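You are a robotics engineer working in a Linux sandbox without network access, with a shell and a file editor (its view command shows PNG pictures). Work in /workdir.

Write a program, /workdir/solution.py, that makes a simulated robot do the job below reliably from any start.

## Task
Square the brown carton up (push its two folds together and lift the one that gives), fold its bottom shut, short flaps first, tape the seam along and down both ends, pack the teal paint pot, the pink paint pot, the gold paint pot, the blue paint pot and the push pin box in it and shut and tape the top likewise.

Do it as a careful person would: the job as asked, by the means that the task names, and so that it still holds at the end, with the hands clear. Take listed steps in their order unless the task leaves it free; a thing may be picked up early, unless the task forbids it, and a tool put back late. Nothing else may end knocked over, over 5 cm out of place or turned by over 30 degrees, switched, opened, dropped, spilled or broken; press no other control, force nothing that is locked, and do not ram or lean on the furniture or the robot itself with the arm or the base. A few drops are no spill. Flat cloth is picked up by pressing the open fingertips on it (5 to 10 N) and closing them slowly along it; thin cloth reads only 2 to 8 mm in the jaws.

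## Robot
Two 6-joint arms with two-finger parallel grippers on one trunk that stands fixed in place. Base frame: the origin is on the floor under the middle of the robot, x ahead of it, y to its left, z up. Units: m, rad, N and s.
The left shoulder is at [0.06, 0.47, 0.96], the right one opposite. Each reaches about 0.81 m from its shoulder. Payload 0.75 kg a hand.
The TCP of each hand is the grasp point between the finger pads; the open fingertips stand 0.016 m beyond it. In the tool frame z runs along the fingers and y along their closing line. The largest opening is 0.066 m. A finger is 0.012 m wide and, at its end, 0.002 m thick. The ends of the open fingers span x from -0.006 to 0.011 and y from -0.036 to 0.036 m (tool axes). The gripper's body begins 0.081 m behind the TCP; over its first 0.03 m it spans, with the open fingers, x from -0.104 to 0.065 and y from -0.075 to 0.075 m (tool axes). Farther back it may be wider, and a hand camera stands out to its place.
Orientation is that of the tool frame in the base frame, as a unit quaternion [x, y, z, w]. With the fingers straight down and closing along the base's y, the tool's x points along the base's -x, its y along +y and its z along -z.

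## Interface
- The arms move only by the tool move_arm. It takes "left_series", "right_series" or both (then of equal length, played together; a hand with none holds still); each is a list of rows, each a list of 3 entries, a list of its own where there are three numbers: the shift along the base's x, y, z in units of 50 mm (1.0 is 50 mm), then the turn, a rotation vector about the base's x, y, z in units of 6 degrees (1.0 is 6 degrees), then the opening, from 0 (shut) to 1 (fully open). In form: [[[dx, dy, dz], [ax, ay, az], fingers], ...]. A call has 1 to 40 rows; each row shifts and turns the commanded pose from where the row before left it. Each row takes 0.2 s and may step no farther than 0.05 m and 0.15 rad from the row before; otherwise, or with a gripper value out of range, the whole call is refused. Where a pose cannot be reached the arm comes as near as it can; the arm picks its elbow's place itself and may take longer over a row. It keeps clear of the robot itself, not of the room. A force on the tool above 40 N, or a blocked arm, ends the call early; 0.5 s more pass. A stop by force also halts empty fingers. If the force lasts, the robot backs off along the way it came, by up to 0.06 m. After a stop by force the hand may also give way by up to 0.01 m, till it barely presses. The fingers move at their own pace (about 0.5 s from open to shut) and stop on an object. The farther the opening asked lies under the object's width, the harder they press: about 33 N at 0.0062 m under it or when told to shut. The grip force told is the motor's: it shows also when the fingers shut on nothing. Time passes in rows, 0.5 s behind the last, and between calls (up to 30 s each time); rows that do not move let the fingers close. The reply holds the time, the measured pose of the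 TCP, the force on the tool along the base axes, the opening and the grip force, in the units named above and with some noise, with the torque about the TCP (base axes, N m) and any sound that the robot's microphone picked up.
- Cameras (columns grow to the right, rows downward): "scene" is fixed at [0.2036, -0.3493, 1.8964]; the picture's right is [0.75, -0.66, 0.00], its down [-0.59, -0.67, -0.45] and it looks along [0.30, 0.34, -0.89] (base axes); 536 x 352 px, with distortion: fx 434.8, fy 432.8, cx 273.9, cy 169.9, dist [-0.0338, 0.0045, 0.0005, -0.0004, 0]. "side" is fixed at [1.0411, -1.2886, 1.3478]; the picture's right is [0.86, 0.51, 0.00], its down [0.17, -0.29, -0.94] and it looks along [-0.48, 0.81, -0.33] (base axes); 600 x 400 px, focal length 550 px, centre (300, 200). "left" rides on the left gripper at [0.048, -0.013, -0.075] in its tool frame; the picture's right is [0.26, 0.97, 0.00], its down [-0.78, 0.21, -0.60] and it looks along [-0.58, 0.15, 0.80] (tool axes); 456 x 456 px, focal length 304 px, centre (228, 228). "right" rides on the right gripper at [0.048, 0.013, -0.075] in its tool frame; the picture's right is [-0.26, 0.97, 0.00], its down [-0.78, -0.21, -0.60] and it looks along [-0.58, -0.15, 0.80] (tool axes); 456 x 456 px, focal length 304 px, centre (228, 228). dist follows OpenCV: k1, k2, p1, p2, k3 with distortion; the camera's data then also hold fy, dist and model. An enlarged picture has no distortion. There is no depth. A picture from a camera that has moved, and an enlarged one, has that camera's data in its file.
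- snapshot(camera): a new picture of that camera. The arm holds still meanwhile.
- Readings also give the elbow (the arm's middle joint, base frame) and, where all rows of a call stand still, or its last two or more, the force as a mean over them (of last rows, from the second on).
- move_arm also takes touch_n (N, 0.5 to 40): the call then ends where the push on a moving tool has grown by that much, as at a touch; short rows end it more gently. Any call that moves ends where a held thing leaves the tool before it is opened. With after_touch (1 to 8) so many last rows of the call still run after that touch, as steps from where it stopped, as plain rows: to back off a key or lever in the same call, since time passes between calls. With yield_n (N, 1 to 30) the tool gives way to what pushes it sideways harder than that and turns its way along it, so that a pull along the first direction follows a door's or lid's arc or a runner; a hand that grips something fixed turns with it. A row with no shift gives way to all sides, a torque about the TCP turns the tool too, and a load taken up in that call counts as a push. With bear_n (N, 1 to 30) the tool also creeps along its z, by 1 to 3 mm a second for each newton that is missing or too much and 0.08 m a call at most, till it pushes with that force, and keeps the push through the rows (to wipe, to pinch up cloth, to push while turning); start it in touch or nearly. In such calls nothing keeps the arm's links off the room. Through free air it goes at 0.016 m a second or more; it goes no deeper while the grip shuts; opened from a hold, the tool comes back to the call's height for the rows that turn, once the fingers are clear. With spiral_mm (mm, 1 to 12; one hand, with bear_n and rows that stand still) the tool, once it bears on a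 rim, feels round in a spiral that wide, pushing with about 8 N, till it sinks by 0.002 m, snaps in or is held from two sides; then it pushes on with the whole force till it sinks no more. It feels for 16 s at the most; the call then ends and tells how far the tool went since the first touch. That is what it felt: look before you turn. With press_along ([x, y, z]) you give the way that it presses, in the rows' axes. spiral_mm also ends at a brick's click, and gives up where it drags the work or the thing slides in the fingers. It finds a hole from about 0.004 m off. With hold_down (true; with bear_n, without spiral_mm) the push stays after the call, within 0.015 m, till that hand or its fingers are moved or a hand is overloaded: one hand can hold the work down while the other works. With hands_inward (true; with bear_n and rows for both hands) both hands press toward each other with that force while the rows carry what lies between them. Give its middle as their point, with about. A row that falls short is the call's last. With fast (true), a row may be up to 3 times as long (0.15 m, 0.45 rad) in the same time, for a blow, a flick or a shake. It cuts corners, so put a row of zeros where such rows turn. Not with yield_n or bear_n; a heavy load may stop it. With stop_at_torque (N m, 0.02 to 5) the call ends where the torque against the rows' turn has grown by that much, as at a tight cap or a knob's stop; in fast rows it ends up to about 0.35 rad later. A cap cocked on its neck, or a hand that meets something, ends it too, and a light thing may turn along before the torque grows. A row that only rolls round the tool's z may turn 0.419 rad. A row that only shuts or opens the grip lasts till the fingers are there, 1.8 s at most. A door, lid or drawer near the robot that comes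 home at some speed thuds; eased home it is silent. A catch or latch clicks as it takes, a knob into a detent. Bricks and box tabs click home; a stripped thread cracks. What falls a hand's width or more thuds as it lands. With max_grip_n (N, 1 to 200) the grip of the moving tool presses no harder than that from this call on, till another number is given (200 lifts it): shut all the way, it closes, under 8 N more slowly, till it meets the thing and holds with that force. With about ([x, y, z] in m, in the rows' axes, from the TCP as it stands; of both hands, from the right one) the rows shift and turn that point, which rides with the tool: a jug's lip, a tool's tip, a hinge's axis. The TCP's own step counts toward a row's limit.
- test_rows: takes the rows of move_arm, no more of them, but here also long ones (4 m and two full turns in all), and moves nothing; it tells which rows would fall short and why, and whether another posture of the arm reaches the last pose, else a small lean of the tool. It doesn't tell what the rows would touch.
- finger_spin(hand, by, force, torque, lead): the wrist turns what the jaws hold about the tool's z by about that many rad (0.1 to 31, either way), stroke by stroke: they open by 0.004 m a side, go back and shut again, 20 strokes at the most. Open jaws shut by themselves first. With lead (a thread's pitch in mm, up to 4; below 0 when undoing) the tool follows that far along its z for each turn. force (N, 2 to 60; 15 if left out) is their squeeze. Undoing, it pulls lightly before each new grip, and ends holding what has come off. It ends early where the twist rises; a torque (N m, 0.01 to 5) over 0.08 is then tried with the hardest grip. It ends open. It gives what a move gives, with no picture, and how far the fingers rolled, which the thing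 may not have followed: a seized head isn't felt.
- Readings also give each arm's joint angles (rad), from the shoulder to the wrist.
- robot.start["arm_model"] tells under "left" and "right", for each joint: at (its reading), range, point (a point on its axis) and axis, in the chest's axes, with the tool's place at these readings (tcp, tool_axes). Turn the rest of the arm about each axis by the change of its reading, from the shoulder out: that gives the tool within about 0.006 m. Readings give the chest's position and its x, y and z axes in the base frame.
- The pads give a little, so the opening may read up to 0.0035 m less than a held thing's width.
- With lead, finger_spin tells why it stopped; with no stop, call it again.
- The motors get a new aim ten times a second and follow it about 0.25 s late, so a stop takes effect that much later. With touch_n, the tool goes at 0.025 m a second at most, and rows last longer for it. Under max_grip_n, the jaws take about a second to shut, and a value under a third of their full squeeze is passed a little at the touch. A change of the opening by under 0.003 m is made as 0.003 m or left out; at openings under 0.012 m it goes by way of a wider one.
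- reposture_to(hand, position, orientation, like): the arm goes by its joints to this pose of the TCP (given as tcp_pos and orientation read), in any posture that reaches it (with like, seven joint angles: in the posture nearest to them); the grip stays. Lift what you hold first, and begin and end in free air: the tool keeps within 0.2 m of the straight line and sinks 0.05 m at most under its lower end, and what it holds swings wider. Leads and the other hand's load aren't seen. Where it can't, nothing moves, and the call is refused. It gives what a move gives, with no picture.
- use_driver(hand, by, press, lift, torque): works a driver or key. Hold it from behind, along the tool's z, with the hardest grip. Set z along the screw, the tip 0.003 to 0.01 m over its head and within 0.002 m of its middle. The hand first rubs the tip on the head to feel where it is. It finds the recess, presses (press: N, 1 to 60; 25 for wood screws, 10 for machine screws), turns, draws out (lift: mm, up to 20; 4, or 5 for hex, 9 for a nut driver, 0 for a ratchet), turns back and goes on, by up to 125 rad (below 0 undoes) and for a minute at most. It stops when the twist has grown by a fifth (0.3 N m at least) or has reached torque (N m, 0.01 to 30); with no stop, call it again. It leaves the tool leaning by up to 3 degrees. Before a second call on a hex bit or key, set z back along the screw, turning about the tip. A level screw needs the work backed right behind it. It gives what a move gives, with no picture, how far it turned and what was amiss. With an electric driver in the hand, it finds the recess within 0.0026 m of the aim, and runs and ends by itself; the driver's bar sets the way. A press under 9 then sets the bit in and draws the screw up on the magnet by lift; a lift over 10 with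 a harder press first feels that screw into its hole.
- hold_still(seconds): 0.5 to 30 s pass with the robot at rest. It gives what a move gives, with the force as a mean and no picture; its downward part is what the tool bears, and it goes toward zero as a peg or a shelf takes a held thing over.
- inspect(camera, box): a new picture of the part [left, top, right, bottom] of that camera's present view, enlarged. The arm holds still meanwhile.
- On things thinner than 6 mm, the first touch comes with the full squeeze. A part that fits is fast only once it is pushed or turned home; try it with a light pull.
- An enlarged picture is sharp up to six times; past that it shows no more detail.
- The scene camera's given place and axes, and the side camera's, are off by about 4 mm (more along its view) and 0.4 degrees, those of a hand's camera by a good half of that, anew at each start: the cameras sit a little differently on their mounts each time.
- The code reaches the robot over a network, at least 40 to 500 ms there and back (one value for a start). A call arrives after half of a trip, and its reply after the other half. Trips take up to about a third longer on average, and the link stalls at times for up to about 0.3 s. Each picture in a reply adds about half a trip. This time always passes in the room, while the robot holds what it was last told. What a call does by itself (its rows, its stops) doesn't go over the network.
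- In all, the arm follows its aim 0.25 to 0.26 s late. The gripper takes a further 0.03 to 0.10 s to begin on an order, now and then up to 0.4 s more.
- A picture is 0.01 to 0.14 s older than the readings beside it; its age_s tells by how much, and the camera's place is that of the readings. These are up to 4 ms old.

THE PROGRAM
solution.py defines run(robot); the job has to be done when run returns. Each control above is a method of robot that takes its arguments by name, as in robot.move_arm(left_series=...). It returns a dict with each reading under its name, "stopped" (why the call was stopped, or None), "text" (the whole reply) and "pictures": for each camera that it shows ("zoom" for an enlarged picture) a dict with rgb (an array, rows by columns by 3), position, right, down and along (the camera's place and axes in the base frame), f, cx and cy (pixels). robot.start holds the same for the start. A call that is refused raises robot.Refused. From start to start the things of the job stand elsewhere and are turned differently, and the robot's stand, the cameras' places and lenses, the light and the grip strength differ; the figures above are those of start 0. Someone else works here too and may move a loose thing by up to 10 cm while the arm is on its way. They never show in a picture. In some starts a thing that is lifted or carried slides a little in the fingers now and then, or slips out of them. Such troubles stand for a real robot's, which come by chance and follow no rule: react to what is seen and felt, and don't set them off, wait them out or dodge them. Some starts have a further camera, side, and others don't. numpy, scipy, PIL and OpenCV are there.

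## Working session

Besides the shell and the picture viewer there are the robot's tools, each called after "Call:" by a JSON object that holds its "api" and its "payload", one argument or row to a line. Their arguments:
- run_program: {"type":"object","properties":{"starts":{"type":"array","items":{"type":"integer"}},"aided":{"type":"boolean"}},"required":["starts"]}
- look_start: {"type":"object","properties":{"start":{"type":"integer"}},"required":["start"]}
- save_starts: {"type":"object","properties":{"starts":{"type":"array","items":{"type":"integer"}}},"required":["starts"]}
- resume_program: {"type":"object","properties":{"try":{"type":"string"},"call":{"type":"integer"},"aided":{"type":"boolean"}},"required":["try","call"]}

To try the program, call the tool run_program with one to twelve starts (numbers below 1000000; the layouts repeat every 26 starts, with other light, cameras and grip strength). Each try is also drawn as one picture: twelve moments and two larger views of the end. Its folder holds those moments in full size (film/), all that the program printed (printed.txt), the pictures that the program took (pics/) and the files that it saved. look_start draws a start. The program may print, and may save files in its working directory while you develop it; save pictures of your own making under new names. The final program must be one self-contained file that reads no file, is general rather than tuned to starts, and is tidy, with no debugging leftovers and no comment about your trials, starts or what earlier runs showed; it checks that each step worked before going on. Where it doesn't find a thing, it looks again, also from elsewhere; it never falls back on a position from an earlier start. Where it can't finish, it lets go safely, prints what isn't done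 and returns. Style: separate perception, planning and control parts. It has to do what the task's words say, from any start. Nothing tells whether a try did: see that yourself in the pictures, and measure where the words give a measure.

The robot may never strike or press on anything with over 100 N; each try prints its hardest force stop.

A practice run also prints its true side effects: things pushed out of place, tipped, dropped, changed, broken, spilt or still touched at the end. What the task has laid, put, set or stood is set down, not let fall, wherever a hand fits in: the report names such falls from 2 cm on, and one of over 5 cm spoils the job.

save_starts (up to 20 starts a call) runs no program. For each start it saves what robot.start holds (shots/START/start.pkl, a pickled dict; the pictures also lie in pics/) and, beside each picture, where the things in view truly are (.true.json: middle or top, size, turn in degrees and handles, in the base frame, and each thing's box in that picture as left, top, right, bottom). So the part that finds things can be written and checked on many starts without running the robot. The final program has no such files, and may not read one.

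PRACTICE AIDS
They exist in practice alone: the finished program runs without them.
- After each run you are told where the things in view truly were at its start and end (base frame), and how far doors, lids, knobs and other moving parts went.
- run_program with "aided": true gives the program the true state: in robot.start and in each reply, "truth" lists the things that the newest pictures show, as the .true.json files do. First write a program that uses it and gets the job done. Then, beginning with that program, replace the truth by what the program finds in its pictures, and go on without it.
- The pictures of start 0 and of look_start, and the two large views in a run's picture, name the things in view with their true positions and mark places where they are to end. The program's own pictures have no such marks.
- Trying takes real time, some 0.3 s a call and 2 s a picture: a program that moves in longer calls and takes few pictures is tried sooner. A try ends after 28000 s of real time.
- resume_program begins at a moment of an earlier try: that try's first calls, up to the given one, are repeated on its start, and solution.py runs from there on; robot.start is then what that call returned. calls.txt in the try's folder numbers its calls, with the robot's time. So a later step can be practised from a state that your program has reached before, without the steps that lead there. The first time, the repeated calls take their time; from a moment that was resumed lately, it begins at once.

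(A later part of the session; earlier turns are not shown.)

```bash
cd /workdir; cat src/a_geometry.py src/b_things.py
```

```text
import contextlib
import copy
import itertools
import math
from math import radians as rad

import cv2
import numpy as np
from scipy.spatial.transform import Rotation

# ======================================================================================
# Geometry
# ======================================================================================

EX, EY, UP = np.eye(3)
HANDS = ("left", "right")


class Trouble(Exception):
    """A step did not work, or cannot be done."""


def vec(*numbers):
    return np.array(numbers, float)


def degrees(*span):
    return np.radians(np.arange(*span))


def unit(v):
    return np.asarray(v, float) / np.linalg.norm(v)


def level(v):
    """The horizontal part of a vector."""
    return vec(v[0], v[1], 0.0)


def heading(azimuth):
    return vec(math.cos(azimuth), math.sin(azimuth), 0)


def wrap(angle):
    return (angle + np.pi) % (2 * np.pi) - np.pi


def turn(rotvec):
    """Rotation matrix of a rotation vector."""
    return cv2.Rodrigues(np.asarray(rotvec, float))[0]


def rotvec_of(matrix):
    return Rotation.from_matrix(matrix).as_rotvec()


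def turn_about(axis, angles):
    """Rotation matrices about the x, y or z axis (0, 1, 2) for an array of angles."""
    angles = np.asarray(angles, float)
    i, j = (axis + 1) % 3, (axis + 2) % 3
    out = np.zeros(angles.shape + (3, 3))
    out[..., axis, axis] = 1
    out[..., i, i] = out[..., j, j] = np.cos(angles)
    out[..., j, i] = np.sin(angles)
    out[..., i, j] = -np.sin(angles)
    return out


def tool_axes(fingers, closing):
    """Tool orientation with the fingers along one way, closing as nearly as can be along another."""
    z = unit(fingers)
    y = unit(closing - z * (closing @ z))
    return np.column_stack([np.cross(y, z), y, z])


class Pose:
    """A position p and an orientation R. `a @ b` chains poses, `a(points)` maps points."""

    def __init__(self, p=(0, 0, 0), R=np.eye(3)):
        self.p, self.R = np.array(p, float), np.array(R, float)

    @staticmethod
    def on_level(x, y, z, yaw):
        return Pose((x, y, z), turn_about(2, yaw))

    @property
    def yaw(self):
        return math.atan2(self.R[1, 0], self.R[0, 0])

    def __matmul__(self, other):
        return Pose(self(other.p), self.R @ other.R)

    def __call__(self, points):
        return np.asarray(points, float) @ self.R.T + self.p

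    def inverse(self):
        return Pose(-self.R.T @ self.p, self.R.T)

    def shifted(self, by):
        return Pose(self.p + by, self.R)

    def turned(self, rotvec, about=None):
        about = self.p if about is None else about
        R = turn(rotvec)
        return Pose(about + R @ (self.p - about), R @ self.R)

    def gap_to(self, other):
        """The shift and the rotation vector that lead from this pose to the other, as six numbers."""
        return np.r_[other.p - self.p, rotvec_of(other.R @ self.R.T)]

    def moved(self, gap):
        return Pose(self.p + gap[:3], turn(gap[3:]) @ self.R)


class Box:
    """A cuboid, or the drum round its z axis: the pose of its middle, its half sizes and its colour's name."""

    def __init__(self, name, pose, half, colour=None, drum=False):
        self.name, self.pose, self.half, self.colour, self.drum = name, pose, np.array(half, float), colour, drum

    @staticmethod
    def between(name, frame, low, high, colour=None, drum=False):
        low, high = np.array(low, float), np.array(high, float)
        return Box(name, Pose(frame((low + high) / 2), frame.R), np.abs(high - low) / 2, colour, drum)


class Boxes:
    """Many cuboids, for distances and lines of sight."""

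    def __init__(self, boxes):
        self.list = list(boxes)
        self.p = np.array([b.pose.p for b in self.list]).reshape(-1, 3)
        self.R = np.array([b.pose.R for b in self.list]).reshape(-1, 3, 3)
        self.half = np.array([b.half for b in self.list]).reshape(-1, 3)
        self.drum = np.array([b.drum for b in self.list], bool)

    def local(self, points):
        """The points in each box's own frame: (..., boxes, 3)."""
        flat = points.reshape(-1, 3) @ self.R.transpose(1, 0, 2).reshape(3, -1)
        return flat.reshape(points.shape[:-1] + (-1, 3)) - np.einsum("bi,bij->bj", self.p, self.R)

    def distance(self, points):
        """Signed distance from each point to each box: (..., boxes)."""
        over = np.abs(self.local(points))
        over[..., self.drum, 0] = np.hypot(over[..., self.drum, 0], over[..., self.drum, 1])
        over[..., self.drum, 1] = -1
        over -= self.half
        outside = np.maximum(over, 0)
        return np.sqrt(np.einsum("...i,...i", outside, outside)) + np.minimum(over.max(-1), 0)

    def pierced(self, eye, points):
        """Where each line from the eye through a point enters each box, as a share of the way (inf: nowhere)."""
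        start = self.local(eye)
        way = self.local(points) - start
        way[np.abs(way) < 1e-9] = 1e-9
        a, b = (-self.half - start) / way, (self.half - start) / way
        enter, leave = np.minimum(a, b), np.maximum(a, b)
        from_axis, flat = start[self.drum, :2], way[..., self.drum, :2]
        middle = -(from_axis * flat).sum(-1) / (flat ** 2).sum(-1)
        spare = self.half[self.drum, 0] ** 2 - ((from_axis + middle[..., None] * flat) ** 2).sum(-1)
        chord = np.sqrt(np.maximum(spare, 0) / (flat ** 2).sum(-1))
        enter[..., self.drum, :2], leave[..., self.drum, :2] = (middle - chord)[..., None], (middle + chord)[..., None]
        enter, leave = enter.max(-1), leave.min(-1)
        return np.where((enter < leave) & (leave > 0), enter, np.inf)


# ======================================================================================
# The robot's build
# ======================================================================================

SHOULDER = {"left": vec(0.06, 0.47, 0.96), "right": vec(0.06, -0.47, 0.96)}
UPPER_ARM, FOREARM, HAND_LENGTH = vec(0.06, 0, 0.30), 0.30, 0.20
JOINT_AXES = (2, 1, 1, 2, 1, 2)
SAFE_LOW, SAFE_HIGH = vec(-2.0, -1.5, 0.42, -3.0, 0.25, -3.02), vec(2.0, 1.17, 2.75, 3.0, 2.15, 3.02)
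FULL_OPENING = 0.066
FINGERTIP = 0.015
DECK = Box.between("deck", Pose(), (-0.35, -0.8, 0.75), (0.18, 0.8, 0.833))


def finger_balls(opening):
    """Balls (x, y, z, radius) in the tool frame that fill the two fingers."""
    balls = []
    for depth in (0.003, 0.012, 0.024, 0.038, 0.054, 0.070, 0.086):
        radius = min(max(0.002, 0.001 + 0.21 * depth), 0.015)
        across = min(0.006 + 0.34 * depth, 0.030) - radius
        for side, x in itertools.product((-1, 1), (-across, 0, across)):
            balls.append((x + 0.002, side * (opening / 2 + radius * 0.8), FINGERTIP - depth, radius))
    return np.array(balls)


FINGER_BALLS = len(finger_balls(0))
PALM_BALLS = np.array(
    [(x, y, -0.093, 0.016) for x in (-0.022, 0.016) for y in np.linspace(-0.062, 0.062, 6)]
    + [(0, 0, -0.128, 0.038), (0, 0, -0.165, 0.036), (0, 0, -0.2, 0.04), (0.048, 0, -0.087, 0.02)]
    + [(-0.088, y, z, 0.026) for y in (-0.007, 0.007) for z in (-0.114, -0.128)] + [(-0.05, 0, -0.14, 0.024)])
FOREARM_BALLS = np.array([(0, 0, 0.05 * (i + 1), r) for i, r in enumerate((0.05, 0.035, 0.035, 0.046, 0.048))])
UPPER_ARM_BALLS = np.array([(0, 0, z, 0.045) for z in (0.08, 0.15, 0.22, 0.29)] + [(0.06, 0, 0.3, 0.065)])
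NO_LOAD = np.zeros((0, 4))


def joint_margin(q):
    """How far the joints keep inside their range, and from the stretched arm and the straight wrist."""
    return np.minimum(q - SAFE_LOW, SAFE_HIGH - q).min(-1)


class Linkage:
    """One arm's geometry. `error` holds how far its joints' zeros (6), its shoulder (3) and its camera (6) are off."""

    DOUBT = np.r_[0.012, 0.008, 0.008, 0.04, 0.025, 0.04, [0.004] * 3, [0.0025] * 3, [0.004] * 3]

    def __init__(self, hand, error=np.zeros(15)):
        self.zero, self.shoulder, self.camera_error = error[:6], SHOULDER[hand] + error[6:9], error[9:]

    def chain(self, q):
        """For joint readings (..., 6): the orientation behind each joint, and the elbow, the wrist and the TCP."""
        q = q + self.zero
        frames = list(itertools.accumulate((turn_about(a, q[..., i]) for i, a in enumerate(JOINT_AXES)), np.matmul))
        elbow = self.shoulder + frames[1] @ UPPER_ARM
        wrist = elbow + frames[2][..., 2] * FOREARM
        return frames, elbow, wrist, wrist + frames[5][..., 2] * HAND_LENGTH

    def pose(self, q):
        frames, _, _, tcp = self.chain(q)
        return Pose(tcp, frames[5])

    def joints(self, poses):
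        """Joint readings (n, 6) for poses, elbow up and wrist bent the usual way; NaN where out of reach."""
        R = np.array([pose.R for pose in poses])
        x, y, z = (np.array([pose.p for pose in poses]) - R[..., 2] * HAND_LENGTH - self.shoulder).T
        upper, crank = math.hypot(UPPER_ARM[0], UPPER_ARM[2]), math.atan2(UPPER_ARM[0], UPPER_ARM[2])
        cosine = (x * x + y * y + z * z - upper ** 2 - FOREARM ** 2) / (2 * upper * FOREARM)
        bend = np.arccos(np.where(np.abs(cosine) <= 1, cosine, np.nan))
        waist = np.arctan2(y, x)
        lift = np.arctan2(np.hypot(x, y), z) - np.arctan2(FOREARM * np.sin(bend), upper + FOREARM * cosine)
        M = np.swapaxes(turn_about(2, waist) @ turn_about(1, lift + bend), -1, -2) @ R
        return wrap(np.column_stack([waist, lift - crank, bend + crank, np.arctan2(M[:, 1, 2], M[:, 0, 2]),
                                     np.arccos(np.clip(M[:, 2, 2], -1, 1)), np.arctan2(M[:, 2, 1], -M[:, 2, 0])]) - self.zero)

    def track(self, poses):
        """Joint readings along a row of poses, or None where the arm cannot follow it in one sweep."""
        q = self.joints(poses)
        return q if joint_margin(q).min() >= 0 and np.abs(np.diff(q, axis=0)).max(initial=0) < 2.5 else None

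    def balls(self, q, opening, load=NO_LOAD):
        """Middles (..., n, 3) and radii (n) of balls that fill the fingers, a load, the palm and the arm, in order."""
        frames, elbow, _, tcp = self.chain(q)
        parts = [(np.vstack([finger_balls(opening), load, PALM_BALLS]), frames[5], tcp),
                 (FOREARM_BALLS, frames[2], elbow), (UPPER_ARM_BALLS, frames[1], self.shoulder)]
        middles = [balls[:, :3] @ np.swapaxes(R, -1, -2) + origin[..., None, :] for balls, R, origin in parts]
        return np.concatenate(middles, -2), np.concatenate([balls[:, 3] for balls, _, _ in parts])

    def torques(self, q, force, place=None, joints=6):
        """The torques about the first so many joints of a force that acts at a place, or at the TCP."""
        frames, elbow, wrist, tcp = self.chain(q)
        levers = (tcp if place is None else place) - np.array([self.shoulder, self.shoulder, elbow, wrist, wrist, wrist])
        axes = np.array([frame[:, axis] for frame, axis in zip(frames, JOINT_AXES)])
        return (axes * np.cross(levers, force)).sum(1) * (np.arange(6) < joints)

    def sag(self, q):
        """How far the soft joints give under the arm's own weight."""
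        _, elbow, wrist, tcp = self.chain(q)
        weights = ((7.8, 0.7 * elbow + 0.3 * self.shoulder, 2), (7.2, 0.37 * elbow + 0.63 * wrist, 3),
                   (6.4, 0.55 * wrist + 0.45 * tcp, 5))
        return sum(self.torques(q, -UP * newtons, *where) for newtons, *where in weights) * (0, 0.0029, 0.0029, 0.017, 0.009, 0)


# ======================================================================================
# The things of the job
# ======================================================================================

USUAL_TABLE = 0.74                  # a first guess of the table's height
BOARD = 0.0034                      # thickness of the card
HALF_LENGTH, HALF_WIDTH = 0.105, 0.075
LONG_HINGE, SHORT_HINGE = 0.048, 0.044
FLAP, SLOT = 0.076, 0.003
WALLS = ("front", "right", "back", "left")
LONG_WALLS, SHORT_WALLS = ("front", "back"), ("left", "right")
BOTTOM, TOP = 1, -1

POTS = ("teal paint pot", "pink paint pot", "gold paint pot", "blue paint pot")
PINS, GUN, LEAFLET, CARTON = "push pin box", "tape gun", "leaflet", "carton"
ITEMS = POTS + (PINS,)
GUN_MIDDLE, ROLLER, ROLLER_RADIUS = 0.029, vec(0.1415, -0.0505, 0), 0.012
LEAN = Pose(R=turn_about(1, 0.49))


def drum(x, y, radius, low, high, colour=None):
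    return Box.between(None, Pose(), (x - radius, y - radius, low), (x + radius, y + radius, high), colour, True)


def cuboid(low, high, colour=None, frame=Pose()):
    return Box.between(None, frame, low, high, colour)


SHAPES = {name: [drum(0, 0, 0.0255, 0.027, 0.0395, name.split()[0]), drum(0, 0, 0.024, 0, 0.027)] for name in POTS}
SHAPES[PINS] = [cuboid((-0.025, -0.0375, 0), (0.025, 0.0375, 0.034), "purple")]
SHAPES[GUN] = [cuboid((-0.1515, -0.030, -0.016), (-0.0226, -0.008, 0.016), "red"), cuboid((-0.04, -0.028, -0.025), (-0.023, -0.01, -0.016), "red"),
               drum(0.0373, 0.0102, 0.0525, -0.024, 0.024, "tape"), drum(0.0373, 0.0102, 0.034, 0.0238, 0.0252, "hub"),
               cuboid((0.02, -0.0003, -0.024), (0.102, 0.0003, 0.024), "tape", Pose.on_level(0.0839, 0.0344, 0, rad(-62.5))),
               drum(*ROLLER[:2], ROLLER_RADIUS, -0.024, 0.024, "tape"), cuboid((0.134, -0.05, -0.025), (0.152, -0.037, 0.0255)),
               cuboid((-0.04, -0.042, -GUN_MIDDLE), (0.14, 0.005, -0.025))]
SHAPES[LEAFLET] = [cuboid((0, -0.21, 0), (0.002, 0.21, 0.1), "print", LEAN),
                   cuboid((0, -0.21, 0.1), (0.002, 0.21, 0.304), None, LEAN),
                   cuboid((0.004, -0.21, 0), (0.06, 0.21, 0.25), None, LEAN), cuboid((0.1, -0.21, 0), (0.193, 0.21, 0.17))]


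class Thing:
    """A loose thing of one of the known shapes."""

    def __init__(self, name, pose):
        self.name, self.pose = name, pose

    def changed(self, pose):
        return Thing(self.name, pose)

    def slid(self, x, y, angle):
        return self.changed(self.pose.moved(vec(x, y, 0, 0, 0, angle)))

    def slips(self, shift, angle):
        """The ways, as rows of six numbers, in which its pose may be off if it has slid and turned on the table."""
        return np.diag([shift, shift, 0, 0, 0, angle])[[0, 1] if self.name in POTS else [0, 1, 5]]

    def slips_in(self, tool, shift, angle):
        """The like for a thing between the fingers."""
        shifts = [np.r_[axis * by, 0, 0, 0] for axis, by in zip(tool.R.T, (shift, shift / 2, shift))]
        return np.array(shifts + [np.r_[np.cross(axis, self.pose.p - tool.p), axis] * by for axis, by in zip(tool.R.T, (0.03, angle, 0.03))])

    def boxes(self):
        return [Box(self.name, self.pose @ part.pose, part.half, part.colour, part.drum) for part in SHAPES[self.name]]


class Carton(Thing):
    """Four walls and eight flaps. Its frame lies in its middle, x along the long walls, z from top to bottom.

    `corner` is the angle between the front and the left wall; a flap's angle is 0 in line with its wall
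    and a right angle when shut. Flaps are named (wall, end), the end being BOTTOM or TOP.
    """

    def __init__(self, pose, corner, flaps=None):
        super().__init__(CARTON, pose)
        self.corner = corner
        self.flaps = dict(flaps or {(wall, end): 0.0 for wall in WALLS for end in (-1, 1)})

    def changed(self, pose=None, corner=None, flaps=None):
        """Lying, it keeps its front wall on the table when its corner changes."""
        pose, corner = pose or self.pose, self.corner if corner is None else corner
        if abs(pose.R[2, 2]) < 0.5:
            pose = pose @ Pose((heading(corner) - heading(self.corner)) * HALF_WIDTH)
        return Carton(pose, corner, {**self.flaps, **(flaps or {})})

    @property
    def upper_end(self):
        return BOTTOM if self.pose.R[2, 2] > 0 else TOP

    @property
    def floor(self):
        """A level frame on the inner bottom flaps of the upright carton."""
        return Pose.on_level(*self.pose((0, 0, SHORT_HINGE - BOARD / 2)), self.pose.yaw)

    def holds(self, thing):
        return np.all(np.abs(self.pose.inverse()(thing.pose.p)[:2]) < (HALF_LENGTH - 0.01, HALF_WIDTH - 0.01))

    def wall_frame(self, wall):
        """In the middle of a wall's inner face: x along it, y inward, z toward the bottom."""
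        slant = heading(self.corner)
        middle, yaw = {"front": (-slant * HALF_WIDTH, 0), "back": (slant * HALF_WIDTH, np.pi),
                           "right": (EX * HALF_LENGTH, self.corner),
                           "left": (-EX * HALF_LENGTH, self.corner + np.pi)}[wall]
        return self.pose @ Pose.on_level(*middle, yaw)

    def flap_frame(self, wall, end, angle=None):
        """In the middle of a flap's hinge: x along the hinge, y toward its inner face, `end` * z along the flap."""
        angle = self.flaps[wall, end] if angle is None else angle
        hinge = LONG_HINGE if wall in LONG_WALLS else SHORT_HINGE
        return self.wall_frame(wall) @ Pose((0, -BOARD / 2, end * hinge), turn_about(0, -end * angle))

    def boxes(self):
        out = []
        for wall in WALLS:
            half, hinge = (HALF_LENGTH, LONG_HINGE) if wall in LONG_WALLS else (HALF_WIDTH, SHORT_HINGE)
            out.append(Box.between(wall, self.wall_frame(wall), (-half, -BOARD, -hinge), (half, 0, hinge), "card"))
            for end in (-1, 1):
                out.append(Box.between((wall, end), self.flap_frame(wall, end), (SLOT - half, -BOARD / 2, 0),
                                       (half - SLOT, BOARD / 2, end * FLAP), "card"))
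        return out


def sprung_back(angle):
    """The angle that a crease keeps after it was bent so far."""
    return math.copysign(0.65 * max(abs(angle) - rad(11), 0), angle)


def flat_carton(x, y, yaw, table, corner=rad(2)):
    """The carton lying on its front wall, whose middle is at x, y; yaw is the way from its left to its right fold."""
    front = Pose.on_level(x, y, table + BOARD, yaw) @ Pose(R=turn_about(0, np.pi / 2))
    return Carton(front @ Pose(heading(corner) * HALF_WIDTH), corner)


def as_delivered(name, table):
    """A thing in the state in which it awaits the robot, put at the origin."""
    if name == CARTON:
        return flat_carton(0, 0, rad(-90), table)
    return Thing(name, Pose((0, 0, table + GUN_MIDDLE * (name == GUN))))


def standing_carton(x, y, yaw, table, corner=np.pi / 2):
    """The carton standing bottom up on its open top flaps."""
    return Carton(Pose.on_level(x, y, table + LONG_HINGE + FLAP, yaw), corner)


def upright_carton(x, y, yaw, table):
    """The carton standing on its shut bottom."""
    pose = Pose.on_level(x, y, table + LONG_HINGE + BOARD / 2, yaw) @ Pose(R=turn_about(0, np.pi))
    return Carton(pose, np.pi / 2, {(wall, end): np.pi / 2 * (end == BOTTOM) for wall in WALLS for end in (BOTTOM, TOP)})
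```

```bash
cd /workdir; cat src/c_vision.py src/d_finding.py
```

```text
# ======================================================================================
# Perception: pictures, and fitting models to their edges
# ======================================================================================

TABLE_RGB = vec(0.505, 0.563, 0.636)
DARK = 0.13                         # darker pixels tell nothing
COLOURS = {  # hue, how far it may stray, least and most saturation, least brightness
    "card": (33, 14, 0.24, 0.85, 0.10), "tape": (29, 12, 0.53, 1.0, 0.15), "red": (2, 12, 0.40, 1.0, 0.18),
    "hub": (3, 12, 0.42, 1.0, 0.18), "teal": (183, 16, 0.45, 1.0, 0.25), "pink": (330, 20, 0.33, 1.0, 0.30),
    "gold": (47, 13, 0.50, 1.0, 0.35), "blue": (214, 14, 0.47, 1.0, 0.25), "purple": (275, 38, 0.14, 1.0, 0.12),
    "table": (213, 25, 0.11, 0.42, 0.15), "print": (35, 30, 0.0, 0.9, 0.15), "paper": (0, 200, -1, 0.11, 0.3)}


def likeness(rgb, colour):
    """How much pixels (RGB, 0 to 1) look like a named colour, from 0 to 1."""
    hue, stray, palest, deepest, darkest = COLOURS[colour]
    hsv = cv2.cvtColor(np.float32(rgb).reshape(-1, 1, 3), cv2.COLOR_RGB2HSV).reshape(rgb.shape)
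    off = np.abs((hsv[..., 0] - hue + 180) % 360 - 180)
    margins = ((stray - off) / 6, (hsv[..., 1] - palest) / 0.08, (deepest - hsv[..., 1]) / 0.08 + (deepest == 1),
               (hsv[..., 2] - darkest) / 0.05)
    like = np.clip(np.minimum.reduce(margins) + 0.5, 0, 1)
    return np.maximum(like, likeness(rgb, "paper")) if colour == "print" else like


class View:
    """A picture with its camera (x right, y down, z ahead), and the balls of the robot that hide parts of it.

    `wobble` tells how far the camera may be turned from the pose that is given.
    """

    def __init__(self, picture, pose, hiding=(np.zeros((0, 3)), np.zeros(0)), gain=1.0, wobble=0.0):
        self.rgb = cv2.GaussianBlur(np.float32(picture["rgb"] / 255 * gain), (0, 0), 0.8)
        self.pose, self.hiding, self.wobble = pose, hiding, wobble
        self.focal, self.centre = picture["f"], vec(picture["cx"], picture["cy"]) - 0.5
        self.size = vec(*self.rgb.shape[1::-1])

    def project(self, points, pose=None):
        """Pixel places and depths."""
        local = (pose or self.pose).inverse()(points)
        return self.centre + self.focal * local[..., :2] / np.maximum(local[..., 2:], 1e-4), local[..., 2]

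    def rays(self, pixels, pose=None):
        flat = (np.asarray(pixels, float) - self.centre) / self.focal
        return np.concatenate([flat, np.ones_like(flat[..., :1])], -1) @ (pose or self.pose).R.T

    def at_height(self, pixels, z):
        rays = self.rays(pixels)
        return self.pose.p + rays * (z - self.pose.p[2]) / rays[..., 2:]

    def colours_at(self, pixels):
        grid = np.float32(pixels).reshape(-1, pixels.shape[-2], 2)
        return cv2.remap(self.rgb, grid, None, cv2.INTER_LINEAR).reshape(pixels.shape[:-1] + (3,))

    def shows(self, points, pose=None, border=3):
        """Which points lie in the picture and are not hidden by the robot."""
        pixels, depth = self.project(points, pose)
        seen = (depth > 0.02) & np.all((pixels > border) & (pixels < self.size - 1 - border), -1)
        way, balls = self.rays(pixels) * depth[..., None], self.hiding[0] - self.pose.p
        length = np.linalg.norm(way, axis=-1, keepdims=True)
        along = (way / length) @ balls.T
        aside = (balls ** 2).sum(-1) - along ** 2
        return seen & ~np.any((along > 0) & (along < length) & (aside < self.hiding[1] ** 2), -1)


def prism_edges(corners):
    """The edges of a prism of half height 1 over a polygon: their ends and the normals of the faces beside them."""
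    following = np.roll(corners, -1, 0)
    sides = np.c_[following[:, 1] - corners[:, 1], corners[:, 0] - following[:, 0], np.zeros(len(corners))]
    edges = []
    for a, b, side, before in zip(corners, following, sides, np.roll(sides, 1, 0)):
        edges += [((*a, z), (*b, z), side, UP * z) for z in (-1, 1)] + [((*a, -1), (*a, 1), side, before)]
    return np.array(edges, float).transpose(1, 0, 2)


CUBOID_EDGES = prism_edges(np.array([(1, 1), (-1, 1), (-1, -1), (1, -1)]))
DRUM_EDGES = prism_edges(np.array([(math.cos(a), math.sin(a)) for a in np.arange(32) * np.pi / 16]))


class Outline:
    """Points on the visible outlines of coloured boxes, each with the way out of its box in the picture."""

    def __init__(self, view, camera, boxes, spacing=9.0):
        found = [self.of_box(view, camera, box, spacing) + (i,) for i, box in enumerate(boxes.list) if box.colour]
        local, along = (np.vstack([f[k] for f in found]) for k in (0, 1))
        index = np.concatenate([np.full(len(f[0]), f[2]) for f in found])
        points = np.einsum("nij,nj->ni", boxes.R[index], local) + boxes.p[index]
        outward = np.cross(along, points - camera.p)
        outward *= np.sign(np.einsum("ni,ni->n", outward, points - boxes.p[index]))[:, None]
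        normal = (outward @ camera.R)[:, :2]
        normal /= np.linalg.norm(normal, axis=1, keepdims=True) + 1e-12
        pixels, depth = view.project(points, camera)
        hidden = boxes.pierced(camera.p, points)
        hidden[np.arange(len(index)), index] = np.inf
        keep = view.shows(points, camera) & ((1 - hidden.min(1)) * depth < 0.001)
        beyond = boxes.pierced(camera.p, camera.p + view.rays(pixels + 2.5 * normal, camera) * depth[:, None])
        behind, step = beyond.argmin(1), (beyond.min(1) - 1) * depth
        colours = np.array([box.colour or "" for box in boxes.list])
        inner = np.isfinite(step) & (colours[behind] == colours[index])
        faces = np.einsum("bij,bj->bi", boxes.R, np.eye(3)[boxes.half.argmin(1)])
        flush = np.abs(np.einsum("ni,ni->n", faces[behind], faces[index])) > 0.9
        keep &= ~(inner & flush & (step < 0.012))
        keep &= view.colours_at(pixels + 3 * normal).max(-1) > DARK
        self.local, self.index, self.normal, self.inner = local[keep], index[keep], normal[keep], inner[keep]
        self.pixels, self.depth, self.colour = pixels[keep], depth[keep], colours[index[keep]]

    @staticmethod
    def of_box(view, camera, box, spacing):
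        a, b, one, other = DRUM_EDGES if box.drum else CUBOID_EDGES
        eye = box.pose.inverse()(camera.p) / box.half
        rim = (((eye - a) * one).sum(1) > 0) != (((eye - a) * other).sum(1) > 0)
        a, b = a[rim] * box.half, b[rim] * box.half
        step = max(spacing * np.linalg.norm(box.pose.p - camera.p) / view.focal, 0.003)
        counts = np.maximum(np.round(np.linalg.norm(b - a, axis=1) / step).astype(int), int(box.drum))
        edge = np.repeat(np.arange(len(a)), counts)
        share = (np.arange(len(edge)) - np.repeat(np.cumsum(counts) - counts, counts) + 0.5) / counts[edge]
        return a[edge] + (b - a)[edge] * share[:, None], (b - a)[edge] @ box.pose.R.T

    def points(self, boxes):
        return np.einsum("nij,nj->ni", boxes.R[self.index], self.local) + boxes.p[self.index]

    def search(self, view, reach):
        """The likeliest edge within `reach` pixels of each point: how far outward it lies, and how clear it is."""
        offsets = np.arange(-math.ceil(reach.max()) - 4, math.ceil(reach.max()) + 5)
        along = self.normal[:, ::-1] * (-1, 1)
        line = self.pixels[:, None] + offsets[:, None] * self.normal[:, None]
        profile = sum(view.colours_at(line + k * along[:, None]) for k in (-2, 0, 2)) / 3
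        like = np.zeros(profile.shape[:2])
        for colour in set(self.colour):
            like[self.colour == colour] = likeness(profile[self.colour == colour], colour)
        change = np.linalg.norm(profile[:, 2:] - profile[:, :-2], axis=-1)[:, 2:-2]
        inside, outside = like[:, :-6], like[:, 6:]
        brightness = profile.max(-1)
        fits = np.where(self.inner[:, None], inside * outside, inside * (1 - outside) * (brightness[:, 6:] > DARK))
        clear = fits * np.minimum(change / (0.25 * brightness[:, 3:-3] + 0.02), 1 + change)
        offsets = offsets[3:-3]
        inside_picture = np.all((line[:, 3:-3] > 3) & (line[:, 3:-3] < view.size - 4), -1)
        peak = (change[:, 1:-1] >= change[:, :-2]) & (change[:, 1:-1] > change[:, 2:]) & inside_picture[:, 1:-1]
        near = np.exp(-(offsets[1:-1] / reach[:, None]) ** 2) * (np.abs(offsets[1:-1]) <= reach[:, None])
        score = peak * clear[:, 1:-1] * near
        rows, best = np.arange(len(score)), score.argmax(1) + 1
        low, top, high = (change[rows, best + k] for k in (-1, 0, 1))
        shift = np.clip(0.5 * (high - low) / (2 * top - low - high + 1e-9), -0.5, 0.5)
        return offsets[best] + shift, np.minimum(clear[rows, best], 1) * (score.max(1) > 0.05)


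class Fit:
    """The numbers of a model that make its outline lie on the edges in some views.

    `model(x)` gives the boxes and the pose of each view's camera; `spread` tells how far each number may be off.
    """

    def __init__(self, views, model, guess, spread, rounds=7):
        guess, spread = np.array(guess, float), np.array(spread, float)
        self.x, doubt = guess.copy(), np.diag(spread ** 2)
        for _ in range(rounds):
            slopes, offsets, clear, widths, grain, inner = self.measure(views, model, spread, doubt)
            self.seen = len(offsets)
            step = np.zeros(len(guess))
            for narrowing in (1.0, 0.6, 0.35, 0.2, 0.12, 0.0):
                scale = np.maximum(widths * narrowing, 0.8 * grain)
                weight = clear * np.where(inner, 0.3, 1) / (1 + ((offsets - slopes @ step) / scale) ** 2) ** 2 / scale ** 2
                self.knowledge = slopes.T @ (slopes * weight[:, None]) / 6
                step = np.linalg.solve(self.knowledge + np.diag(spread ** -2.0),
                                       slopes.T @ (weight * offsets) / 6 + (guess - self.x) / spread ** 2)
            self.x += step
            self.doubt = np.linalg.inv(self.knowledge + np.diag(spread ** -2.0))
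            doubt = doubt * 0.3 + self.doubt
        close = (np.abs(offsets - slopes @ step) < 2 * grain) & (clear > 0.15)
        self.matched = int(close.sum())
        self.share = float(close[~inner].sum() / max((~inner).sum(), 1))

    def measure(self, views, model, spread, doubt):
        boxes, cameras = model(self.x)
        nudged = [model(self.x + nudge) for nudge in np.diag(spread * 1e-3)]
        columns = [(np.zeros((0, len(spread))), *np.zeros((4, 0)), np.zeros(0, bool))]
        for k, view in enumerate(views):
            outline = Outline(view, cameras[k], boxes)
            if not len(outline.index):
                continue
            moved = np.array([view.project(outline.points(b), c[k])[0] - outline.pixels for b, c in nudged])
            slopes = np.einsum("pni,ni->np", moved, outline.normal) / (spread * 1e-3)
            grain = np.clip(0.001 * view.focal / outline.depth, 1, 8)
            widths = np.clip(np.sqrt(np.einsum("np,pq,nq->n", slopes, doubt, slopes)), 1.5 * grain, 35)
            columns.append((slopes, *outline.search(view, 2 * widths + 1), widths, grain, outline.inner))
        return (np.concatenate(column) for column in zip(*columns))


# ======================================================================================
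# Perception: finding and measuring things
# ======================================================================================

def level_grid(low, high, z, cell):
    x, y = np.meshgrid(*(np.arange(a, b + cell / 2, cell) for a, b in zip(low, high)), indexing="ij")
    return np.stack([x, y, np.full_like(x, z)], -1)


def white_balance(view):
    """The gains that give the table top its true colour in a camera's pictures, if this one shows enough of it."""
    points = level_grid((0.3, -0.5), (0.7, 0.5), USUAL_TABLE, 0.01)
    rgb = view.colours_at(view.project(points)[0])
    hue, saturation, brightness = np.moveaxis(cv2.cvtColor(rgb, cv2.COLOR_RGB2HSV), -1, 0)
    bluish = view.shows(points) & (np.abs(hue - 210) < 40) & (saturation > 0.04) & (saturation < 0.55) & (brightness > 0.25)
    return TABLE_RGB / np.median(rgb[bluish], 0) if bluish.sum() > 60 else None


def best_match(view, thing, middle, reach, angles):
    """The thing, slid to within reach (x, y) of a middle and turned by one of the angles, that best matches a picture.

    Also gives how well the poorest of its colours matches, from 0 to 1.
    """
    thing = thing.slid(*(middle - thing.pose.p[:2]), 0)
    boxes = Boxes(thing.boxes())
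    z = np.mean([box.pose.p[2] + np.abs(box.pose.R[2]) @ box.half / 2 for box in boxes.list if box.colour])
    size = (np.linalg.norm(boxes.p - thing.pose.p, axis=1) + np.linalg.norm(boxes.half, axis=1)).max()
    cell = max(0.003, size / 45)
    edge = cell * math.ceil(size / cell + 6)
    patch, field = (level_grid(middle - half, middle + half, z, cell) for half in (edge, edge + reach))
    rgb = view.colours_at(view.project(field)[0])
    likes = {colour: likeness(rgb, colour) for colour in {box.colour for box in boxes.list} - {None}}
    trials = []
    for angle in angles:
        boxes = Boxes(thing.slid(0, 0, angle).boxes())
        hits = boxes.pierced(view.pose.p, patch)
        anything = np.isfinite(hits.min(-1))
        matches = []
        for colour, like in likes.items():
            inside = anything & np.array([box.colour == colour for box in boxes.list])[hits.argmin(-1)]
            rim = (cv2.dilate(np.uint8(inside), np.ones((9, 9), np.uint8)) > 0) & ~anything
            stencil = np.float32(inside / max(inside.sum(), 1) - rim / max(rim.sum(), 1))
            matches.append(cv2.matchTemplate(like, stencil, cv2.TM_CCORR))
        total = sum(matches)
        at = np.unravel_index(total.argmax(), total.shape)
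        trials.append((total[at], thing.slid(*(cell * vec(*at) - reach), angle), min(float(match[at]) for match in matches)))
    return max(trials, key=lambda trial: trial[0])[1:]


def locate(view, thing, middle, reach, angles):
    """Like best_match; the search is repeated close by, as a thing's look depends on its place."""
    thing, _ = best_match(view, thing, vec(*middle), vec(*reach), angles)
    thing, _ = best_match(view, thing, thing.pose.p[:2], vec(0.06, 0.06), vec(*angles) - angles[len(angles) // 2])
    return best_match(view, thing, thing.pose.p[:2], vec(0.02, 0.02), (0, -0.04, 0.04)[:len(angles)])


def measure(views, thing, around, slips, corner=0.0, flaps=None):
    """Fits a thing to pictures. The last three tell how far its pose, its corner and some of its flaps may be off.

    Gives the thing and its Fit. The boxes `around` may hide parts of it.
    """
    flaps = flaps or {}
    plain = [Box(box.name, box.pose, box.half, None, box.drum) for box in around]
    parts = [np.ones(len(slips)), [corner] * (corner > 0), list(flaps.values())] + [[view.wobble] * 3 * (view.wobble > 0) for view in views]

    def varied(x):
        shares, bend, folds, *turns = np.split(x, np.cumsum([len(part) for part in parts])[:-1])
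        pose = thing.pose.moved(shares @ slips)
        cameras = [view.pose.turned(by) if len(by) else view.pose for view, by in zip(views, turns)]
        if thing.name != CARTON:
            return thing.changed(pose), cameras
        return thing.changed(pose, thing.corner + bend.sum(), {flap: thing.flaps[flap] + by for flap, by in zip(flaps, folds)}), cameras

    def model(x):
        moved, cameras = varied(x)
        return Boxes(moved.boxes() + plain), cameras

    spread = np.concatenate(parts)
    fit = Fit(views, model, np.zeros(len(spread)), spread)
    return varied(fit.x)[0], fit


def bare_table(view, spots):
    """Which of some spots have table top all round them."""
    points = spots[:, None] + level_grid((-0.04, -0.04), (0.04, 0.04), 0, 0.01).reshape(-1, 3)
    like = likeness(view.colours_at(view.project(points)[0]), "table")
    return (like * view.shows(points)).mean(1) > 0.75


def calibrate(carton, table, scene, shots):
    """Fits the flat carton, the table's height and the errors of the scene camera and of both arms to pictures.

    Each shot is a hand's view with that hand, its joint readings and the camera's pose in the tool frame.
    """
    front = carton.wall_frame("front")

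    def parts(x):
        return flat_carton(*x[:4]), x[3], x[4:10], {"left": Linkage("left", x[10:25]), "right": Linkage("right", x[25:40])}

    def model(x):
        flat, _, scene_error, linkages = parts(x)
        cameras = [linkages[hand].pose(q) @ mount.moved(linkages[hand].camera_error) for _, hand, q, mount in shots]
        return Boxes(flat.boxes()), [scene.pose.moved(scene_error)] + cameras

    fit = Fit([scene] + [shot[0] for shot in shots], model, np.r_[front.p[:2], front.yaw, table, np.zeros(36)],
              np.r_[0.012, 0.012, 0.03, 0.01, [0.004] * 3, [0.007] * 3, Linkage.DOUBT, Linkage.DOUBT], rounds=11)
    return parts(fit.x), fit
```

```bash
cd /workdir; cat src/e_planning.py
```

```text
# ======================================================================================
# Planning: where an arm may go
# ======================================================================================

def between(start, end, step=0.02, step_angle=0.1):
    """Poses on the straight way from one pose (left out) to another."""
    gap = start.gap_to(end)
    count = max(1, math.ceil(max(np.linalg.norm(gap[:3]) / step, np.linalg.norm(gap[3:]) / step_angle) - 1e-6))
    return [start.moved(gap * (i + 1) / count) for i in range(count)]


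def through(poses, step=0.02, step_angle=0.1):
    """Poses on the straight ways through a row of poses."""
    return [poses[0]] + [p for a, b in zip(poses, poses[1:]) for p in between(a, b, step, step_angle)]


def ball_gap(one, other):
    """The least distance between two sets of balls (middles, radii); the middles may have leading axes."""
    squares = ((one[0] ** 2).sum(-1)[..., :, None] + (other[0] ** 2).sum(-1)[..., None, :]
               - 2 * one[0] @ np.swapaxes(other[0], -1, -2))
    return (np.sqrt(np.maximum(squares, 0)) - one[1][:, None] - other[1]).min((-1, -2))


class World:
    """What is known of the table and the things on it."""

    def __init__(self):
        self.table, self.things, self.packed = USUAL_TABLE, {}, set()

    def __getitem__(self, name):
        return self.things[name]

    def put(self, thing):
        """Notes where a thing is. What is packed goes along with the carton."""
        for name in self.packed if thing.name == CARTON else ():
            self.things[name] = self[name].changed(thing.pose @ self[CARTON].pose.inverse() @ self[name].pose)
        self.things[thing.name] = thing
        return thing

    def boxes(self, *without):
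        table = Box.between("table", Pose(), (0.1, -1, self.table - 0.2), (1.2, 1, self.table))
        return [DECK, table] + [box for name, thing in self.things.items() if name not in without
                                for box in thing.boxes() if box.name not in without]


class Room:
    """What one arm, with its opening and its load, has to keep clear of.

    The fingers and the load may meet the boxes whose names are in `touching`.
    """

    def __init__(self, linkage, opening, boxes, other_arm=None, load=NO_LOAD, touching=()):
        self.linkage, self.opening, self.load, self.other_arm = linkage, opening, load, other_arm
        self.boxes = Boxes(boxes)
        self.touched = np.array([box.name in touching for box in self.boxes.list], bool)

    def carrying(self, load):
        room = copy.copy(self)
        room.load = load
        return room

    def balls(self, q):
        return self.linkage.balls(q, self.opening, self.load)

    def clearance(self, q):
        """The least gap at each set of joint readings."""
        middles, radii = self.balls(q)
        gaps = self.boxes.distance(middles) - radii[:, None]
        gaps[..., :FINGER_BALLS + len(self.load), self.touched] = np.inf
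        least = gaps.min((-1, -2))
        hand, upper = FINGER_BALLS + len(self.load) + len(PALM_BALLS), len(UPPER_ARM_BALLS)
        least = np.minimum(least, ball_gap((middles[..., :hand, :], radii[:hand]), (middles[..., -upper:, :], radii[-upper:])))
        if self.other_arm is not None:
            least = np.minimum(least, ball_gap((middles, radii), self.other_arm) - 0.005)
        return least


class Route:
    """A search for a clear way between two sets of joint angles."""

    WEIGHT = vec(1.0, 1.0, 0.8, 0.45, 0.45, 0.3)

    def __init__(self, room, start, goal, margin=0.035):
        self.room, self.start, self.goal, self.margin = room, start, goal, margin
        self.ends = [(q, float(room.clearance(q)) - 0.002) for q in (start, goal)]
        self.random = np.random.default_rng(0)

    @staticmethod
    def span(a, b):
        return np.linalg.norm((a - b) * Route.WEIGHT, axis=-1)

    def is_clear(self, a, b):
        """Near the two ends less than the full margin will do, as they may lie close to things."""
        q = np.linspace(a, b, int(self.span(a, b) / 0.035) + 2)
        needed = np.minimum.reduce([np.full(len(q), self.margin)] + [gap + 0.06 * self.span(q, end) for end, gap in self.ends])
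        return all(np.all(self.room.clearance(q[k::3]) >= needed[k::3]) for k in range(min(3, len(q))))

    def find(self):
        if self.is_clear(self.start, self.goal):
            return [self.start, self.goal]
        trees = [[(self.start, None)], [(self.goal, None)]]
        low = np.maximum(np.minimum(self.start, self.goal) - 0.7, SAFE_LOW)
        high = np.minimum(np.maximum(self.start, self.goal) + 0.7, SAFE_HIGH)
        for attempt in range(1500):
            growing, waiting = trees[attempt % 2], trees[1 - attempt % 2]
            if not self.grow(growing, self.random.uniform(low, high), self.random.uniform(0.08, 0.5)):
                continue
            if self.grow(waiting, growing[-1][0], np.inf):
                return self.shortened(self.branch(trees[0])[::-1] + self.branch(trees[1])[1:])
        raise Trouble("no clear way for the arm")

    def grow(self, tree, toward, longest):
        spans = self.span(np.array([q for q, _ in tree]), toward)
        near = int(spans.argmin())
        q = tree[near][0] + (toward - tree[near][0]) * min(1, longest / max(spans[near], 1e-9))
        clear = self.is_clear(tree[near][0], q)
        if clear:
            tree.append((q, near))
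        return clear

    @staticmethod
    def branch(tree):
        out, at = [], len(tree) - 1
        while at is not None:
            out.append(tree[at][0])
            at = tree[at][1]
        return out

    def shortened(self, way):
        for _ in range(2):
            way = [way[0]] + [q for a, b in zip(way, way[1:]) for q in np.linspace(a, b, 4)[1:]]
            short, at = [way[0]], 0
            while at < len(way) - 1:
                at = next((k for k in range(len(way) - 1, at + 1, -1) if self.is_clear(way[at], way[k])), at + 1)
                short.append(way[at])
            way = short[::-1]
        return way


AS_GIVEN = (Pose(),)
EITHER_ROLL = (Pose(-EX * 0.003), Pose(EX * 0.003, turn_about(2, np.pi)))    # the fingertips lie a little off the TCP


def ranked_ways(room, ways, start, least, rolls, count):
    """Of some ways (cost, poses), those that the arm can follow with most room at least cost: (score, poses), best first.

    Each is tried with each roll of the tool; one that begins near the joint readings `start` is preferred.
    """
    ranked = []
    for (cost, poses), roll in itertools.product(sorted(ways, key=lambda way: way[0]), rolls):
        bar = ranked[-1][0] if len(ranked) == count else -np.inf
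        if 2 - cost <= bar:
            break
        way = [pose @ roll for pose in poses]
        q = room.linkage.track(way)
        if q is not None:
            q = room.linkage.track(through(way, 0.025, 0.2))
        if q is None:
            continue
        score = min(joint_margin(q).min() / 0.25, 1) - cost - (0 if start is None else 0.15 * min(Route.span(start, q[0]), 1))
        gap = -np.inf
        if score + min(room.clearance(q[-1:])[0] / 0.02, 1) > bar:
            gap = room.clearance(q).min()
        if gap >= least:
            ranked = sorted(ranked + [(score + min(gap / 0.02, 1), way)], key=lambda entry: -entry[0])[:count]
    return ranked


def best_way(room, ways, start, least=0.003, rolls=EITHER_ROLL):
    return next((way for _, way in ranked_ways(room, ways, start, least, rolls, 1)), None)


def best_pair(rooms, ways, starts, least=0.003, rolls=EITHER_ROLL):
    """Like best_way, for two arms that follow their ways together and have to keep apart."""
    options = [[(score, way, room.balls(room.linkage.joints(way))) for score, way in ranked_ways(room, own, start, least, rolls, 64)]
               for room, own, start in zip(rooms, ways, starts)]
    best, top = None, -np.inf
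    for one, other in itertools.product(*options):
        gap = ball_gap(one[2], other[2]).min() if one[0] + other[0] + 1 > top else -np.inf
        if gap > 0.012 and one[0] + other[0] + min(gap / 0.03, 1) > top:
            best, top = (one[1], other[1]), one[0] + other[0] + min(gap / 0.03, 1)
    return best


def filling(boxes):
    """Balls (x, y, z, radius) that fill boxes."""
    balls = []
    for box in boxes:
        radius = np.clip(box.half.min(), 0.008, 0.014)
        inset = np.maximum(box.half - radius, 0)
        points = np.array(list(itertools.product(*(np.linspace(-h, h, math.ceil(h / radius * 0.9) + 1) for h in inset))))
        if box.drum:
            points[:, :2] /= np.maximum(np.linalg.norm(points[:, :2], axis=1, keepdims=True) / inset[0], 1)
        balls += [(*point, radius) for point in box.pose(points)]
    return np.array(balls)


def viewpoints(room, mount, point, distance, count, lean=0.55, axis=-UP, seed=0):
    """Joint readings, drawn at random, at which a hand's camera has a point well in view."""
    random = np.random.default_rng(seed)
    poses = []
    for _ in range(count):
        aside = random.normal(size=3)
        along = unit(axis + (aside - axis * (aside @ axis)) * lean)
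        camera = Pose(point - along * distance * random.uniform(0.88, 1.12), tool_axes(along, random.normal(size=3)) @ turn((-0.33, 0, 0)))
        poses.append(camera @ mount.inverse())
    q = room.linkage.joints(poses)
    q = q[joint_margin(q) > 0.08]
    return q[room.clearance(q) > 0.04] if len(q) else q


def spread_out(q, count, start):
    """So many of the joint readings, as unlike each other as can be, in a short order from the start."""
    chosen = [q[np.abs(q[:, 3]).argmax()]]
    while len(chosen) < count:
        chosen.append(q[np.min([np.linalg.norm((q - c) * (2, 1, 1, 1, 1, 0.4), axis=1) for c in chosen], 0).argmax()])
    return min(itertools.permutations(chosen), key=lambda order: np.abs(np.diff([start, *order], axis=0)).max(1).sum())
```

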